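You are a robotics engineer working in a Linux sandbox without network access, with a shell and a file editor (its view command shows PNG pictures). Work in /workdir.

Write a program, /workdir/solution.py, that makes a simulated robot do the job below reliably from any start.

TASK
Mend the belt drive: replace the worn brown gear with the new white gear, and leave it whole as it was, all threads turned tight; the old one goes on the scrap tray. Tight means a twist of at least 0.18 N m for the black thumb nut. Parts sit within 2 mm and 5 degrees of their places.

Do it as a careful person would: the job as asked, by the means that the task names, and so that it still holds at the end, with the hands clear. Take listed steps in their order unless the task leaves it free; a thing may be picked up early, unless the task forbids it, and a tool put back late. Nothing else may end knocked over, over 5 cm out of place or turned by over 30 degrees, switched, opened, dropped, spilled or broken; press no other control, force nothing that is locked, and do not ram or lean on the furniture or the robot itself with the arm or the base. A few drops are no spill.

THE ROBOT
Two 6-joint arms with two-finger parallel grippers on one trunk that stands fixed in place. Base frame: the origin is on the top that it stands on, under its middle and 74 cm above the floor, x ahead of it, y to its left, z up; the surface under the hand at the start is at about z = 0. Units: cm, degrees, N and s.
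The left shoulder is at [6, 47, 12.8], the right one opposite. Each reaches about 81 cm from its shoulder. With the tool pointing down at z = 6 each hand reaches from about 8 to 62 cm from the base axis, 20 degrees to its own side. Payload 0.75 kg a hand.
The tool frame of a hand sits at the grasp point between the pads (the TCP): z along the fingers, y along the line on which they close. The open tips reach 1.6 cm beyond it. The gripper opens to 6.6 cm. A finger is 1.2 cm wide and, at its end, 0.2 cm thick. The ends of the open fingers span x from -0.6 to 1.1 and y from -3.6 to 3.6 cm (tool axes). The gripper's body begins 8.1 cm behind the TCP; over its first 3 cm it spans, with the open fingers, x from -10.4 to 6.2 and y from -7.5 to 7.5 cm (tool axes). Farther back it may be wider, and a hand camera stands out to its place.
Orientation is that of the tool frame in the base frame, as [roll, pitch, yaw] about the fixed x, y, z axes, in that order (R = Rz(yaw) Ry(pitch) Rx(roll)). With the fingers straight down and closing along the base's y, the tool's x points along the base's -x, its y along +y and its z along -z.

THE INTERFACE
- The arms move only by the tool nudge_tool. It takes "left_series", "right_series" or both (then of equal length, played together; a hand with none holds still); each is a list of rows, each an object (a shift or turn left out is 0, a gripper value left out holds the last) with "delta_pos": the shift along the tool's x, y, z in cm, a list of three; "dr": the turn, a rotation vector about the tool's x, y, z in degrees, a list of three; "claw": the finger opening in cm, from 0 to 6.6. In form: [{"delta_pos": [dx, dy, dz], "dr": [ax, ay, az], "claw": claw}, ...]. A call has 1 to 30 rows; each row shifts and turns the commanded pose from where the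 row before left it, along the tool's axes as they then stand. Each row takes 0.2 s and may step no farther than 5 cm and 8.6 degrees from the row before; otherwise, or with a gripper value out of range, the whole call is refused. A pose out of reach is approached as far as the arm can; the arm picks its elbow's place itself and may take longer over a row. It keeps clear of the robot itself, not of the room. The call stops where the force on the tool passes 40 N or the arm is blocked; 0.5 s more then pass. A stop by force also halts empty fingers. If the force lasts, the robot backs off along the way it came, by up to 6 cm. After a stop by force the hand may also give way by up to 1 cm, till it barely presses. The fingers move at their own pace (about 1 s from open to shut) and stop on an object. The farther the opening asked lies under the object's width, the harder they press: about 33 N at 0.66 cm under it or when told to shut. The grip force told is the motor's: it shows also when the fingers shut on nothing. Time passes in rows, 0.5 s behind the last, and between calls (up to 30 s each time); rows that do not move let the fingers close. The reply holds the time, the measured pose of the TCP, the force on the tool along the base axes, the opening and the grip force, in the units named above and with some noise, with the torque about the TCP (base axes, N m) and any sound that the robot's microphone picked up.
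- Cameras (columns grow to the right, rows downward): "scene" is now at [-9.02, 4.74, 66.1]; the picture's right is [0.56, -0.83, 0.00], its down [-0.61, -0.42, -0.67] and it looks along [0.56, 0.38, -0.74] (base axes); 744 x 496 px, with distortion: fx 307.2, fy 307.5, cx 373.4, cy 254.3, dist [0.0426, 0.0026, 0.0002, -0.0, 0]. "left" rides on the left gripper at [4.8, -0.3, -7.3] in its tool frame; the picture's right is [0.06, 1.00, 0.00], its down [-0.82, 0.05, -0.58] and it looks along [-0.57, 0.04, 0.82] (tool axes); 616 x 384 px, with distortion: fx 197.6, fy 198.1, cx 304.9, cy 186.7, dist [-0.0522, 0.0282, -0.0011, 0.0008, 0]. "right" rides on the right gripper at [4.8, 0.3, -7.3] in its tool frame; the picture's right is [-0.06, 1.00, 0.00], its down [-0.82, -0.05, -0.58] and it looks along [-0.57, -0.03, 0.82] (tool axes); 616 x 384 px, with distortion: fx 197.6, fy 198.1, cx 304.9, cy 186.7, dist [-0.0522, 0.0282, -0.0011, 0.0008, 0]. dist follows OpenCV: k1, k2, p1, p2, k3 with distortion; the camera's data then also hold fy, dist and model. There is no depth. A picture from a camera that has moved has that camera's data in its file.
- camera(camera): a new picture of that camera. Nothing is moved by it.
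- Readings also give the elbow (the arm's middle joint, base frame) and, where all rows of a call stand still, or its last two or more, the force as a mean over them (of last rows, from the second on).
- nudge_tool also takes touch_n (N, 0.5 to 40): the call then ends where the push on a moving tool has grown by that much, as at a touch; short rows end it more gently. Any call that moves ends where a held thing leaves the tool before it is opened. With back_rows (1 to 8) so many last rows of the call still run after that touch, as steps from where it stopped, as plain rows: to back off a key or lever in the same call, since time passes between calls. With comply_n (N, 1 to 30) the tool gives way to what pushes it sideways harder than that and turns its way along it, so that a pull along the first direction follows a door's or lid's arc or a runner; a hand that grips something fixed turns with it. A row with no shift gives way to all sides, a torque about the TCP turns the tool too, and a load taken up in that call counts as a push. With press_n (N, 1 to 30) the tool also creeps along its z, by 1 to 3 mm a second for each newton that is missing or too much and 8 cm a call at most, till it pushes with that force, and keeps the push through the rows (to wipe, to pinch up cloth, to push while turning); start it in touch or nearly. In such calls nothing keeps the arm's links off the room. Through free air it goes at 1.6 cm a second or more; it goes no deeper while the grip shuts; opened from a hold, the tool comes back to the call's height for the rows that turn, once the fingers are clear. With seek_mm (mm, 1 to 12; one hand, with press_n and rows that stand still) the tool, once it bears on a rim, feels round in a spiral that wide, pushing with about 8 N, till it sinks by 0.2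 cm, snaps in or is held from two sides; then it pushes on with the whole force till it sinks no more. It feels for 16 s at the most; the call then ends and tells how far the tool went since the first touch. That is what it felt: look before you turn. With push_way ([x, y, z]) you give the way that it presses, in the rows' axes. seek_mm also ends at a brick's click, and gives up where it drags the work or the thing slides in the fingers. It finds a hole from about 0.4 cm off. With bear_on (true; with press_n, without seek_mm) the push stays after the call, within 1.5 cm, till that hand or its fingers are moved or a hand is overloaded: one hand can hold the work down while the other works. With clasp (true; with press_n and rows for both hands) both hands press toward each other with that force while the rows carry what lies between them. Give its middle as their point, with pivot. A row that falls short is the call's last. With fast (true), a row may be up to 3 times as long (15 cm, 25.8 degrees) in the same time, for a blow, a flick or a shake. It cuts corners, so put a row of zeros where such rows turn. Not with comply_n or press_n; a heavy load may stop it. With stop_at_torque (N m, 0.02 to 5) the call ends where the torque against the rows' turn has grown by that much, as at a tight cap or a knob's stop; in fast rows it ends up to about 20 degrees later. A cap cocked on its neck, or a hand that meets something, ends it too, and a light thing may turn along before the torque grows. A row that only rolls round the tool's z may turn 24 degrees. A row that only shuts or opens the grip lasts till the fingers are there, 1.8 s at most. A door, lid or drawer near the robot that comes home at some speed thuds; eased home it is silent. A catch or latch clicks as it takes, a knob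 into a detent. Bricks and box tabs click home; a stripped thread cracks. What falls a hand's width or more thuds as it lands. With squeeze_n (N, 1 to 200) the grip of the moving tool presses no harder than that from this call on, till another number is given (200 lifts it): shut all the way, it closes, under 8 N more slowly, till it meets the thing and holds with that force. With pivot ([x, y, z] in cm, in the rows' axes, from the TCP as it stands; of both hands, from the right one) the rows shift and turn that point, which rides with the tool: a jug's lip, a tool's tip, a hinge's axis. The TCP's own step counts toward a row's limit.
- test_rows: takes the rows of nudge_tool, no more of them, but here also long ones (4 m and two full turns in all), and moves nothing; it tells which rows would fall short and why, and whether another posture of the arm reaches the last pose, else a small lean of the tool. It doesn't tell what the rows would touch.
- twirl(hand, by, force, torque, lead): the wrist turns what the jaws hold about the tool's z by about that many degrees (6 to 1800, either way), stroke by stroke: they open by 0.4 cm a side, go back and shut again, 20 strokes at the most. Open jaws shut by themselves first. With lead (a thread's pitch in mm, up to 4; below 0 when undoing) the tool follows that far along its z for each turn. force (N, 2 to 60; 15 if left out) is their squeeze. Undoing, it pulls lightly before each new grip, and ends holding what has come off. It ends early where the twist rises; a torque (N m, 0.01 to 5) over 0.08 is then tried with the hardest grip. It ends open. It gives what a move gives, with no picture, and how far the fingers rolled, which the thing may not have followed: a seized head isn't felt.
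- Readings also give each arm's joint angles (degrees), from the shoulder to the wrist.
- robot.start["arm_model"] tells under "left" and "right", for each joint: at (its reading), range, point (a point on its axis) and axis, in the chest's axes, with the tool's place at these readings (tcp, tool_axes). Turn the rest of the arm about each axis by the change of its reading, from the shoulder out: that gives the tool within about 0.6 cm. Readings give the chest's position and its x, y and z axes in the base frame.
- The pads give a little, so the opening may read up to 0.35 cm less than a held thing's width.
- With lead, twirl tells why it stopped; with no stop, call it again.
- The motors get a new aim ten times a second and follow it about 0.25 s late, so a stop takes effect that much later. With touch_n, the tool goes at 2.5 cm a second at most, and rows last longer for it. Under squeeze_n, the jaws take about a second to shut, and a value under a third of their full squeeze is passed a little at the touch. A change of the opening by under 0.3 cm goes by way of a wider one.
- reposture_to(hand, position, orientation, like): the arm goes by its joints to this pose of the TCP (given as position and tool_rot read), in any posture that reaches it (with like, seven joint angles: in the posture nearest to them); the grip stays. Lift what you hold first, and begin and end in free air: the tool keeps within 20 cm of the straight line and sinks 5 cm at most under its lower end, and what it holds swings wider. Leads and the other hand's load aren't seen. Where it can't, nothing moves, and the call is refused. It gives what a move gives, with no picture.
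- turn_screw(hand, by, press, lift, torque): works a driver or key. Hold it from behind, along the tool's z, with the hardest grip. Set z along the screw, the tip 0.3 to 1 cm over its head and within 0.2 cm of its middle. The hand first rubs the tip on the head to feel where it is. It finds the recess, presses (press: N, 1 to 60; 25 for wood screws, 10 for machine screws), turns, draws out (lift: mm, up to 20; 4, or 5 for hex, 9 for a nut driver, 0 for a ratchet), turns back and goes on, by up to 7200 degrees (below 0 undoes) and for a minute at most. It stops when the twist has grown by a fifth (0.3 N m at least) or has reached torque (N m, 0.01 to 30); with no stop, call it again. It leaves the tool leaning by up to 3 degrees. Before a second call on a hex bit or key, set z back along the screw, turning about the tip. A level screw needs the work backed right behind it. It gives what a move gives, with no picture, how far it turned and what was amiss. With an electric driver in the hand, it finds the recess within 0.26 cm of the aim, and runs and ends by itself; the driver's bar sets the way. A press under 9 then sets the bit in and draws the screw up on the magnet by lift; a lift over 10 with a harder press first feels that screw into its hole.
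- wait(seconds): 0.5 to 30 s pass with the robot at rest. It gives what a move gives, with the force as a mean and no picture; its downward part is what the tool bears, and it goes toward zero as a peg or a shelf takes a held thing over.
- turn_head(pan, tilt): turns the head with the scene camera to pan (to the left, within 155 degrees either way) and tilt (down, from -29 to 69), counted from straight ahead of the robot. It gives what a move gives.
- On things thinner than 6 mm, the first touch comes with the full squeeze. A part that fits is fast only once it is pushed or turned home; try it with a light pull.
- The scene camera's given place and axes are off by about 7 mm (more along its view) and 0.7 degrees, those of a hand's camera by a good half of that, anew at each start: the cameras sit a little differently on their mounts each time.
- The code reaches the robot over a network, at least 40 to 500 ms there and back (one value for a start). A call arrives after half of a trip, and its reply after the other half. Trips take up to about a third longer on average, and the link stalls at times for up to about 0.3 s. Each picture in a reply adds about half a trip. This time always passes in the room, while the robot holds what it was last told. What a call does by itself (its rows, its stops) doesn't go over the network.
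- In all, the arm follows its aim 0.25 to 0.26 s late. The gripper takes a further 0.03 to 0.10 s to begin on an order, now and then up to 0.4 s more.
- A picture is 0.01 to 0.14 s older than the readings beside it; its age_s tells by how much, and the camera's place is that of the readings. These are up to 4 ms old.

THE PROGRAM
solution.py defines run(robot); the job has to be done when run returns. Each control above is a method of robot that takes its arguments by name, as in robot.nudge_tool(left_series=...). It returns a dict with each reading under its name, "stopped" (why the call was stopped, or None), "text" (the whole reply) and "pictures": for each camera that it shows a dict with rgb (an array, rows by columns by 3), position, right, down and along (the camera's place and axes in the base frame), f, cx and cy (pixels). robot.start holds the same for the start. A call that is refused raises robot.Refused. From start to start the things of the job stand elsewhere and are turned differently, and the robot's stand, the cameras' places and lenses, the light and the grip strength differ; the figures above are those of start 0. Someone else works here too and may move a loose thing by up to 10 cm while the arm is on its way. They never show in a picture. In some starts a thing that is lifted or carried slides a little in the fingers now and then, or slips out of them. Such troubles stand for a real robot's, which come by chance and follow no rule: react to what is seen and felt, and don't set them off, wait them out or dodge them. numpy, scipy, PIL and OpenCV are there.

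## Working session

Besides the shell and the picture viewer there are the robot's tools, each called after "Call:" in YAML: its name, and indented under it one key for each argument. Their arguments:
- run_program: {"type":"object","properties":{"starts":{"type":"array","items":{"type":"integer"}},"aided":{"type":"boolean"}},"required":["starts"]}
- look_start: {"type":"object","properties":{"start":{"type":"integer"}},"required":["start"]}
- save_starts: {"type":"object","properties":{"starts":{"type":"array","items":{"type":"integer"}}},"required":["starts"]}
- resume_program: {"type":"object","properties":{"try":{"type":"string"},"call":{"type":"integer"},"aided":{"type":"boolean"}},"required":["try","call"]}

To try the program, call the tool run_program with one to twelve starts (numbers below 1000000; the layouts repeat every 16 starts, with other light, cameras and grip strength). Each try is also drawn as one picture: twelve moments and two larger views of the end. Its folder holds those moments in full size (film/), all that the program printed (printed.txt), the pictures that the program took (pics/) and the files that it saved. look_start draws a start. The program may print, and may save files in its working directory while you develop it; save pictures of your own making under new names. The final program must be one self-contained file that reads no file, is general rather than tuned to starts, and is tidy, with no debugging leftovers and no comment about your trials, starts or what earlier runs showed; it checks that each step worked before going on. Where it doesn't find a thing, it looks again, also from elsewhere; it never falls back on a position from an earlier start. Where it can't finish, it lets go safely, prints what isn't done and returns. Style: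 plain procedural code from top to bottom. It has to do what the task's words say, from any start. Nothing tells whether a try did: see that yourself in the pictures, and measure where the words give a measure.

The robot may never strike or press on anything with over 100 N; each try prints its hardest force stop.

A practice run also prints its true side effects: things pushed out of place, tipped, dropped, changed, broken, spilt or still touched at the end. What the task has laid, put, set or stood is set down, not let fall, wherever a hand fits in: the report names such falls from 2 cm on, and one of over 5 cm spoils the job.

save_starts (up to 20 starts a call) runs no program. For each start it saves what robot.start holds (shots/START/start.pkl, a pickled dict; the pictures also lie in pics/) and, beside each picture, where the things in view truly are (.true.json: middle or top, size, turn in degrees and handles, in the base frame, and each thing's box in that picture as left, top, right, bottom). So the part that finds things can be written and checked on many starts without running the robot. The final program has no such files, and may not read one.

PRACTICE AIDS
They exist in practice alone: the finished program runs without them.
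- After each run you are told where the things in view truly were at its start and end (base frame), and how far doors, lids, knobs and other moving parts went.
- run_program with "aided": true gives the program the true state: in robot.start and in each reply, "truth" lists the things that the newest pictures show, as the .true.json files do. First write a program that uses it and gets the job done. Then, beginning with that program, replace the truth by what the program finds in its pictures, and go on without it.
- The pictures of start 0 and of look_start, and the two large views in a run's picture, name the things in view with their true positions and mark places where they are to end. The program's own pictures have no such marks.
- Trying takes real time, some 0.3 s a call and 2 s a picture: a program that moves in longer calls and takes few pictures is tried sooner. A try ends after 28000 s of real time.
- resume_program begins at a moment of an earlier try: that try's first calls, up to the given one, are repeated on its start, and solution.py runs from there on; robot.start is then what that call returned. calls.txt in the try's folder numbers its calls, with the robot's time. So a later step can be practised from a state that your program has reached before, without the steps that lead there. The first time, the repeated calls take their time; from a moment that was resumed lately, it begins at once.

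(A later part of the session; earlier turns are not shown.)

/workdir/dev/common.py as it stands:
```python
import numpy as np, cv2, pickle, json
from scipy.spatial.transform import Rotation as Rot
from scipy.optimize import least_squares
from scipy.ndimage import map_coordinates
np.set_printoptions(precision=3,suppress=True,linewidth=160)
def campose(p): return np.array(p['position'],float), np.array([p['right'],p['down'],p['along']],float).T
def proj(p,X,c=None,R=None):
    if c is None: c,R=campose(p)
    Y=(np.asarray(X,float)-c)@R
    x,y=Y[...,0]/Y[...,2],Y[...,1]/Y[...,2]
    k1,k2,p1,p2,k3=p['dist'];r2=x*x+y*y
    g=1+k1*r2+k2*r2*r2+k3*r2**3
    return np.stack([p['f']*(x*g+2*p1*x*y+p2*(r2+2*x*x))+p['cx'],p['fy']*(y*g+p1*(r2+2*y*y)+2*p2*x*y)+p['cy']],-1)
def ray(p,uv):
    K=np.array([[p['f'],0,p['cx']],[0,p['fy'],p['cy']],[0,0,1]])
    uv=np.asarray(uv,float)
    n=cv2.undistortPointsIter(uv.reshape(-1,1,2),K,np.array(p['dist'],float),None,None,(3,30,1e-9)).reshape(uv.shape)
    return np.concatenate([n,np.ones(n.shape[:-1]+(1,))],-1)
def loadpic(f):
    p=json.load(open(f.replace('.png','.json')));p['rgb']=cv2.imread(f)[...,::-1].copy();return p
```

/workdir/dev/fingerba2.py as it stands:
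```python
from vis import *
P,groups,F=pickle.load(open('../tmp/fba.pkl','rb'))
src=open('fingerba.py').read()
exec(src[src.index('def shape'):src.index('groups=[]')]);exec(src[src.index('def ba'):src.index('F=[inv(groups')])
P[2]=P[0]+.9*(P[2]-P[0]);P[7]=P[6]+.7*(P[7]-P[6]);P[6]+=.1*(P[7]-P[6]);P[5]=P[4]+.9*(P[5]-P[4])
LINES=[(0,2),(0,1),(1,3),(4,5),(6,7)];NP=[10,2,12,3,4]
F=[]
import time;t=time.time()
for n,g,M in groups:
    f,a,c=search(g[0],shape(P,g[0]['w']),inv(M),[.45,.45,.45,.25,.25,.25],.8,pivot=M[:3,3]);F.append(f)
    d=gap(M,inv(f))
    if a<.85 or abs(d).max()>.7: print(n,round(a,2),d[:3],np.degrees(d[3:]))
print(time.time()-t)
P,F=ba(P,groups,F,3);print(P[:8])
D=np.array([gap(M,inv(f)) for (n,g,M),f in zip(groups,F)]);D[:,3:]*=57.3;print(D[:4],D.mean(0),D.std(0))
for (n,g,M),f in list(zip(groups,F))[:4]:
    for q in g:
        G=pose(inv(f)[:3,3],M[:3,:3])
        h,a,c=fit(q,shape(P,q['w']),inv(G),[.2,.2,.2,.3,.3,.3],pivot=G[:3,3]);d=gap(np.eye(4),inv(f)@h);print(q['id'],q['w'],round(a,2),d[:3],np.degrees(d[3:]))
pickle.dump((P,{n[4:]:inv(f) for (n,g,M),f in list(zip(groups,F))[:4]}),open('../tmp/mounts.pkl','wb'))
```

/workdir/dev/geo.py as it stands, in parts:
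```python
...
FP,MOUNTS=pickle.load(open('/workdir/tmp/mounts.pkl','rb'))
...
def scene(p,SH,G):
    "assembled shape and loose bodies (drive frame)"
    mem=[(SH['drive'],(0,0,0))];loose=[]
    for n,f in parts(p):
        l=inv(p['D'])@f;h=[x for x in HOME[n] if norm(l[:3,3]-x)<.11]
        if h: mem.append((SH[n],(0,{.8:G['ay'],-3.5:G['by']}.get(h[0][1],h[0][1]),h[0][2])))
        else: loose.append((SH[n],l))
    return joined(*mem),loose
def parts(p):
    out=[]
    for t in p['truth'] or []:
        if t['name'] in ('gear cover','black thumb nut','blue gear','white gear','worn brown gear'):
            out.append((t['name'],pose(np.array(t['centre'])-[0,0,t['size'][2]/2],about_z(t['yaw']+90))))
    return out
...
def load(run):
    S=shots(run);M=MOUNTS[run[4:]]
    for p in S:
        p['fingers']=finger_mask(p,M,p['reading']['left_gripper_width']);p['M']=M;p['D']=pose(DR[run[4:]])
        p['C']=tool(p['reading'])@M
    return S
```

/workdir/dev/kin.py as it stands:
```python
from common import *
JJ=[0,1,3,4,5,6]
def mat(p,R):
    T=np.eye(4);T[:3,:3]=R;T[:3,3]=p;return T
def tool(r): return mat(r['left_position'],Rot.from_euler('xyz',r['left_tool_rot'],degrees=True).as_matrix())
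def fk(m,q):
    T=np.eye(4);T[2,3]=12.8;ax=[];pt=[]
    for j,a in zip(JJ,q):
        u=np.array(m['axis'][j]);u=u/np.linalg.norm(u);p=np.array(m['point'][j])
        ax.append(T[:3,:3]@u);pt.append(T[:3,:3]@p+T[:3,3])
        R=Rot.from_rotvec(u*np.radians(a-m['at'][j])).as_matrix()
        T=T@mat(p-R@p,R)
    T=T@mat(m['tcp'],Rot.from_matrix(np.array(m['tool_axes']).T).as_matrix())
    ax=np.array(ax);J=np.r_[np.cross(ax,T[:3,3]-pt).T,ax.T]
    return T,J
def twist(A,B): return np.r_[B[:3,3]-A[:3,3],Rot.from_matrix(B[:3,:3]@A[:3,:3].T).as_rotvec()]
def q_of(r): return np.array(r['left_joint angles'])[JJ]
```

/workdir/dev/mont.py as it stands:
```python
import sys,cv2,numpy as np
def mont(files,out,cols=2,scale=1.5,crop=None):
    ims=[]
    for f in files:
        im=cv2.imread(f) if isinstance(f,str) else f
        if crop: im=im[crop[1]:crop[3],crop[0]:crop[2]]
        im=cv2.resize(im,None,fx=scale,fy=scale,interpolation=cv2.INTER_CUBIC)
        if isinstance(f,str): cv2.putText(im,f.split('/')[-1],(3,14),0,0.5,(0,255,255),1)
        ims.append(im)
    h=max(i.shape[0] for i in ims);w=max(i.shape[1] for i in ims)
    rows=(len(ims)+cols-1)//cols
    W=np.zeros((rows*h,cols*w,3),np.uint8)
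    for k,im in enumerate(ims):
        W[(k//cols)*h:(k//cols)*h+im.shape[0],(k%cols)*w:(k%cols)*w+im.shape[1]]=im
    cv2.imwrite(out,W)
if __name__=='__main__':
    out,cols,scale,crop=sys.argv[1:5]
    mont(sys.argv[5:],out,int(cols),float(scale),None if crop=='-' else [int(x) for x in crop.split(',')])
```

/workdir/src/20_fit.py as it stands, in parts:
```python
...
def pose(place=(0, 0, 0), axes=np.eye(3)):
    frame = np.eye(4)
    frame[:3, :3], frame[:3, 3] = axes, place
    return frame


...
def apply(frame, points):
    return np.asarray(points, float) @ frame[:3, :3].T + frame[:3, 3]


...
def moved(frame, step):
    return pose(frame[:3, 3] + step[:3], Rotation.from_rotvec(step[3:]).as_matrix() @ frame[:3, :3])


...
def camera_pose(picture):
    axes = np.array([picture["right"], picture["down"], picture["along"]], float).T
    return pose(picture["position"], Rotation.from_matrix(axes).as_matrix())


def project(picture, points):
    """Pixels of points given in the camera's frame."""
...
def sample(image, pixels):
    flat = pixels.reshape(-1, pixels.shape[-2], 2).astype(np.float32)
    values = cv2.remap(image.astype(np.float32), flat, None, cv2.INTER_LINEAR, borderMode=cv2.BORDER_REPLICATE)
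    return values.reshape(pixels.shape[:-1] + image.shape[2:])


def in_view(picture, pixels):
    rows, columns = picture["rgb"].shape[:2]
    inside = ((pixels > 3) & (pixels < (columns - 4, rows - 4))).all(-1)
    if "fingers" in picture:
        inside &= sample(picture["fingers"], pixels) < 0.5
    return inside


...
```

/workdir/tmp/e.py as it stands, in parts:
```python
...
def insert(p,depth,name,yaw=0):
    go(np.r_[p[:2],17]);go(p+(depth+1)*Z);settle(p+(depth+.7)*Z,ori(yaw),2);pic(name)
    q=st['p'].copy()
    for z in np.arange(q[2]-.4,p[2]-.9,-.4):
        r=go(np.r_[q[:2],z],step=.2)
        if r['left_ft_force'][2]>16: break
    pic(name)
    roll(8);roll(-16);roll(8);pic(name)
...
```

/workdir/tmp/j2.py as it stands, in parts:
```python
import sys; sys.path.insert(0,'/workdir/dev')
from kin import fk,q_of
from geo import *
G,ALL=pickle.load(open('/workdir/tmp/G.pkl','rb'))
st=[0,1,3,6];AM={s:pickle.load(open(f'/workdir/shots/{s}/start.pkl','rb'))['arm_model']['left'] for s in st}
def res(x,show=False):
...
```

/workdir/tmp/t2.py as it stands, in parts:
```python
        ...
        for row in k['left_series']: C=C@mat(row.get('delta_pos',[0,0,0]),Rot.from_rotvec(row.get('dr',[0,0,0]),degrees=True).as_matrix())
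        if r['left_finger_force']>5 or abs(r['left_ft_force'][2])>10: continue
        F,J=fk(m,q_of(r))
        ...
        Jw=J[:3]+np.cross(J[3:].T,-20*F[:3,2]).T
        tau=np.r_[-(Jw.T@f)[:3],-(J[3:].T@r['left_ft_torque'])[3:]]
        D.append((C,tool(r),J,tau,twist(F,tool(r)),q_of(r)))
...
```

```bash
cd /workdir/dev && cat > ../tmp/j3.py <<'EOF'
import sys; sys.path.insert(0,'/workdir/dev')
from kin import fk,q_of
from geo import *
G,ALL=pickle.load(open('/workdir/tmp/G.pkl','rb'))
Ms=[inv(tool(p['reading']))@camera_pose(p) for p in ALL]
D=np.array([gap(Ms[0],m) for m in Ms]);M0=moved(Ms[0],D.mean(0));print(M0,D.std(0)*[1,1,1,57,57,57]);print(ALL[3]['position'],ALL[3]['right'],ALL[3]['reading']['left_joint angles'],ALL[3].keys())
st=[0,1,3,6];AM={s:pickle.load(open(f'/workdir/shots/{s}/start.pkl','rb'))['arm_model']['left'] for s in st}
for mode in (0,1):
  def res(x,raw=False):
    out=[]
    X=moved(np.eye(4),np.r_[x[24],x[27],x[25],0,x[26]/57.3,0])
    for p in ALL:
        s=int(p['id'][9]);k=st.index(s);q=q_of(p['reading'])
        T=fk(AM[s],q+x[6*k:6*k+6])[0];T=moved(T,gap(fk(AM[s],q)[0],camera_pose(p)@inv(M0) if mode else tool(p['reading'])))
        d=gap(pose(x[28+3*k:31+3*k])@T@X,p['D']@inv(p['F'])@inv(p['M']));d[3:]*=57.3
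        out.append(d if raw else d/[.03,.03,.03,.2,.2,.2])
    if raw: return np.array(out)
    return np.r_[np.concatenate(out),x[:24]/4,x[24:28]/[.2,.1,.3,.05],x[28:]/3]
  s=least_squares(res,np.zeros(40),loss='soft_l1');r=res(s.x,True);print(mode,r.std(0),np.median(abs(r),0),s.x[24:28])
for p,d in zip(ALL,r):
    if abs(d[:3]).max()>.06: print(p['id'],d,p['reading']['left_ft_force'],p['reading']['left_ft_torque'])
print(AM[0]);print(FP[:8])
EOF
python3 ../tmp/j3.py; df -h /workdir | tail -1; ls ../runs/006_start0 ../runs/006_start0/pics | head -20
```

```text
[[ 0.059 -0.817 -0.574  4.79 ]
 [ 0.998  0.049  0.034 -0.296]
 [ 0.    -0.575  0.818 -7.362]
 [ 0.     0.     0.     1.   ]] [0.04  0.043 0.022 0.054 0.054 0.066]
[24.74 35.44 22.97] [-0.064  0.998  0.006] [25.5, -16.4, 0.0, 121.3, -0.1, 75.8, 26.0] dict_keys(['position', 'right', 'down', 'along', 'f', 'cx', 'cy', 'fy', 'dist', 'model', 'age_s', 'rgb', 'reading', 'truth', 'id', 'fingers', 'M', 'D', 'C', 'F', 'a'])
0 [0.017 0.021 0.02  0.1   0.151 0.069] [0.009 0.014 0.012 0.064 0.08  0.041] [ 0.046  0.057 -0.204 -0.   ]
1 [0.017 0.018 0.021 0.095 0.143 0.067] [0.009 0.011 0.011 0.07  0.081 0.037] [ 0.061 -0.003 -0.215 -0.016]
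{'at': [2.29, -17.08, 0.0, 93.95, -0.11, 103.85, 2.25], 'range': [[-175.0, 175.0], [-104.0, 70.0], [0.0, 0.0], [2.0, 178.0], [-175.0, 175.0], [-105.0, 126.0], [-175.0, 175.0]], 'point': [[6.0, 47.0, -4.8], [6.0, 47.0, 0.0], [6.0, 47.0, 0.0], [2.89, 47.12, 30.43], [22.35, 46.35, 34.97], [32.08, 45.96, 37.24], [31.95, 45.98, 26.77]], 'axis': [[0.0, 0.0, -1.0], [0.04, 0.9992, 0.0], [0.0, 0.0, 0.0], [0.04, 0.9992, 0.0], [-0.9731, 0.0389, -0.2271], [0.0395, 0.9992, 0.0018], [0.0125, -0.0023, 0.9999]], 'slides': [False, False, False, False, False, False, False], 'tcp': [31.84, 46.0, 17.27], 'tool_axes': [[-0.9999, -0.0005, 0.0117], [-0.0005, 1.0, 0.0023], [-0.0117, 0.0023, -0.9999]]}
[[ 0.811  0.047  1.745]
 [-0.166 -0.006  1.601]
 [ 1.826  2.419 -3.519]
 [-2.284  0.579 -4.221]
 [ 0.98   0.62  -4.318]
 [ 1.656  0.699 -5.035]
 [ 1.285  0.735 -5.568]
 [-0.937  0.718 -5.559]]
/dev/vda        252G  1.8G   80G   3% /
../runs/006_start0:
calls.txt
film
film.png
log.pkl
pics
printed.txt
say.txt
solution.py

../runs/006_start0/pics:
290_left.json
290_left.png
292_left.json
292_left.png
294_left.json
294_left.png
300_left.json
300_left.png
305_left.json
```

```bash
cd /workdir/dev
cat > ../tmp/c1.py <<'EOF'
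import sys; sys.path.insert(0,'/workdir/dev')
from geo import *
import collections
C=collections.defaultdict(list)
def feat(p):
    L=np.log(p['rgb']+8.);L-=np.median(L[L.mean(-1)>np.percentile(L.mean(-1),45)] if 'fingers' in p else L.reshape(-1,3),0)
    return np.dstack([L.mean(-1),L[...,0]-L[...,1],L[...,2]-L[...,1]])
RING={'white gear':(0,3,.75),'black thumb nut':(0,1.5,.7),'gear cover':(-1.4,2.8,.4),'blue gear':(0,2.2,.7),'worn brown gear':(0,3,.75)}
for s in range(16):
    st=pickle.load(open(f'/workdir/shots/{s}/start.pkl','rb'));p=dict(st['pictures']['scene'])
    t=json.load(open(glob.glob(f'/workdir/shots/{s}/pics/*scene.true.json')[0]));p['truth']=t if isinstance(t,list) else t['things']
    f=feat(p)
    for n,F in parts(p):
        y,z,r=RING[n];u=project(p,apply(inv(camera_pose(p))@F,rim(0,y,z,r)));C['scene '+n].append(np.median(sample(f,u).reshape(-1,3),0))
G,ALL=pickle.load(open('/workdir/tmp/G.pkl','rb'))
for p in ALL:
    f=feat(p);cov=any(n=='gear cover' and F[2,3]>5 for n,F in parts(p))
    for n,F in parts(p):
        y,z,r=RING[n];u=project(p,apply(p['F']@inv(p['D'])@F,rim(0,y,z,r)))
        if in_view(p,u).all(): C[p['id'][4:10]+n+(' covered' if cov and n[0] in 'bw' and 'gear' in n else '')].append(np.median(sample(f,u).reshape(-1,3),0))
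for k in sorted(C,key=lambda k:k[6:]): v=np.array(C[k]);print(k,len(v),np.median(v,0).round(2),np.percentile(v,15,0).round(2),np.percentile(v,85,0).round(2))
EOF
python3 ../tmp/c1.py; python3 mont.py ../tmp/a.png 4 0.66 - $(for s in $(seq 0 15); do ls ../shots/$s/pics/*scene.png; done)
```

```text
scene black thumb nut 32 [-0.95 -0.01  0.02] [-1.06 -0.05  0.01] [-0.52  0.    0.03]
start0black thumb nut 14 [-1.38  0.03  0.  ] [-1.58  0.02 -0.  ] [-0.8   0.03  0.01]
start1black thumb nut 14 [-0.97  0.01  0.01] [-1.07  0.01  0.  ] [-0.88  0.02  0.02]
start3black thumb nut 15 [-1.08  0.02  0.01] [-1.15  0.01  0.01] [-0.92  0.02  0.02]
start6black thumb nut 14 [-1.01  0.01  0.02] [-1.06  0.01  0.01] [-0.87  0.02  0.02]
scene blue gear 16 [-0.31 -0.11  0.12] [-0.37 -0.12  0.11] [-0.28 -0.1   0.14]
start0blue gear 11 [-0.96 -0.63  0.47] [-1.09 -0.65  0.47] [-0.63 -0.63  0.48]
start0blue gear covered 10 [-0.37  0.84 -0.06] [-0.65 -0.1  -0.09] [-0.25  0.92  0.11]
start1blue gear covered 9 [-0.26 -0.11  0.12] [-0.39 -0.11 -0.04] [-0.22  0.67  0.13]
start3blue gear covered 9 [-0.29 -0.1   0.13] [-0.33 -0.11  0.03] [-0.25  0.49  0.14]
start6blue gear covered 9 [-0.24 -0.11  0.13] [-0.28 -0.11  0.05] [-0.21  0.37  0.13]
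scene gear cover 16 [-0.43  0.67 -0.07] [-0.48  0.21 -0.1 ] [-0.24  0.91 -0.01]
start0gear cover 23 [-0.61  0.97 -0.12] [-1.04  0.94 -0.13] [-0.38  0.98 -0.1 ]
start1gear cover 7 [-0.49  0.98 -0.12] [-0.57  0.94 -0.13] [-0.42  0.98 -0.11]
start3gear cover 9 [-0.57  1.   -0.12] [-0.64  0.98 -0.13] [-0.51  1.01 -0.11]
start6gear cover 9 [-0.5   0.98 -0.11] [-0.59  0.97 -0.12] [-0.45  0.98 -0.11]
scene white gear 16 [ 0.03  0.03 -0.07] [-0.15  0.01 -0.08] [ 0.15  0.04 -0.05]
start0white gear 16 [ 0.    0.03 -0.07] [-0.13  0.03 -0.07] [ 0.08  0.04 -0.06]
start3white gear covered 7 [ 0.24  0.04 -0.06] [ 0.21  0.03 -0.07] [ 0.27  0.04 -0.06]
start6white gear covered 2 [ 0.21  0.04 -0.08] [ 0.2   0.04 -0.08] [ 0.23  0.05 -0.08]
start0white gear covered 4 [ 0.   -0.05  0.  ] [-0.04 -0.06  0.  ] [ 0.01 -0.05  0.  ]
scene worn brown gear 16 [-0.35 -0.04  0.01] [-0.41 -0.05  0.  ] [-0.32  0.02  0.02]
start0worn brown gear 14 [-0.59  0.3  -0.37] [-0.87  0.29 -0.4 ] [-0.39  0.3  -0.36]
start0worn brown gear covered 11 [-0.31  0.11 -0.02] [-0.64 -0.01 -0.25] [-0.19  0.64 -0.  ]
start1worn brown gear covered 9 [-0.27 -0.03  0.  ] [-0.37 -0.04 -0.01] [-0.25 -0.02  0.01]
start3worn brown gear covered 9 [-0.29 -0.02  0.01] [-0.36 -0.03 -0.  ] [-0.27 -0.01  0.01]
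start6worn brown gear covered 9 [-0.27 -0.03  0.01] [-0.34 -0.03 -0.01] [-0.24  0.    0.01]
```

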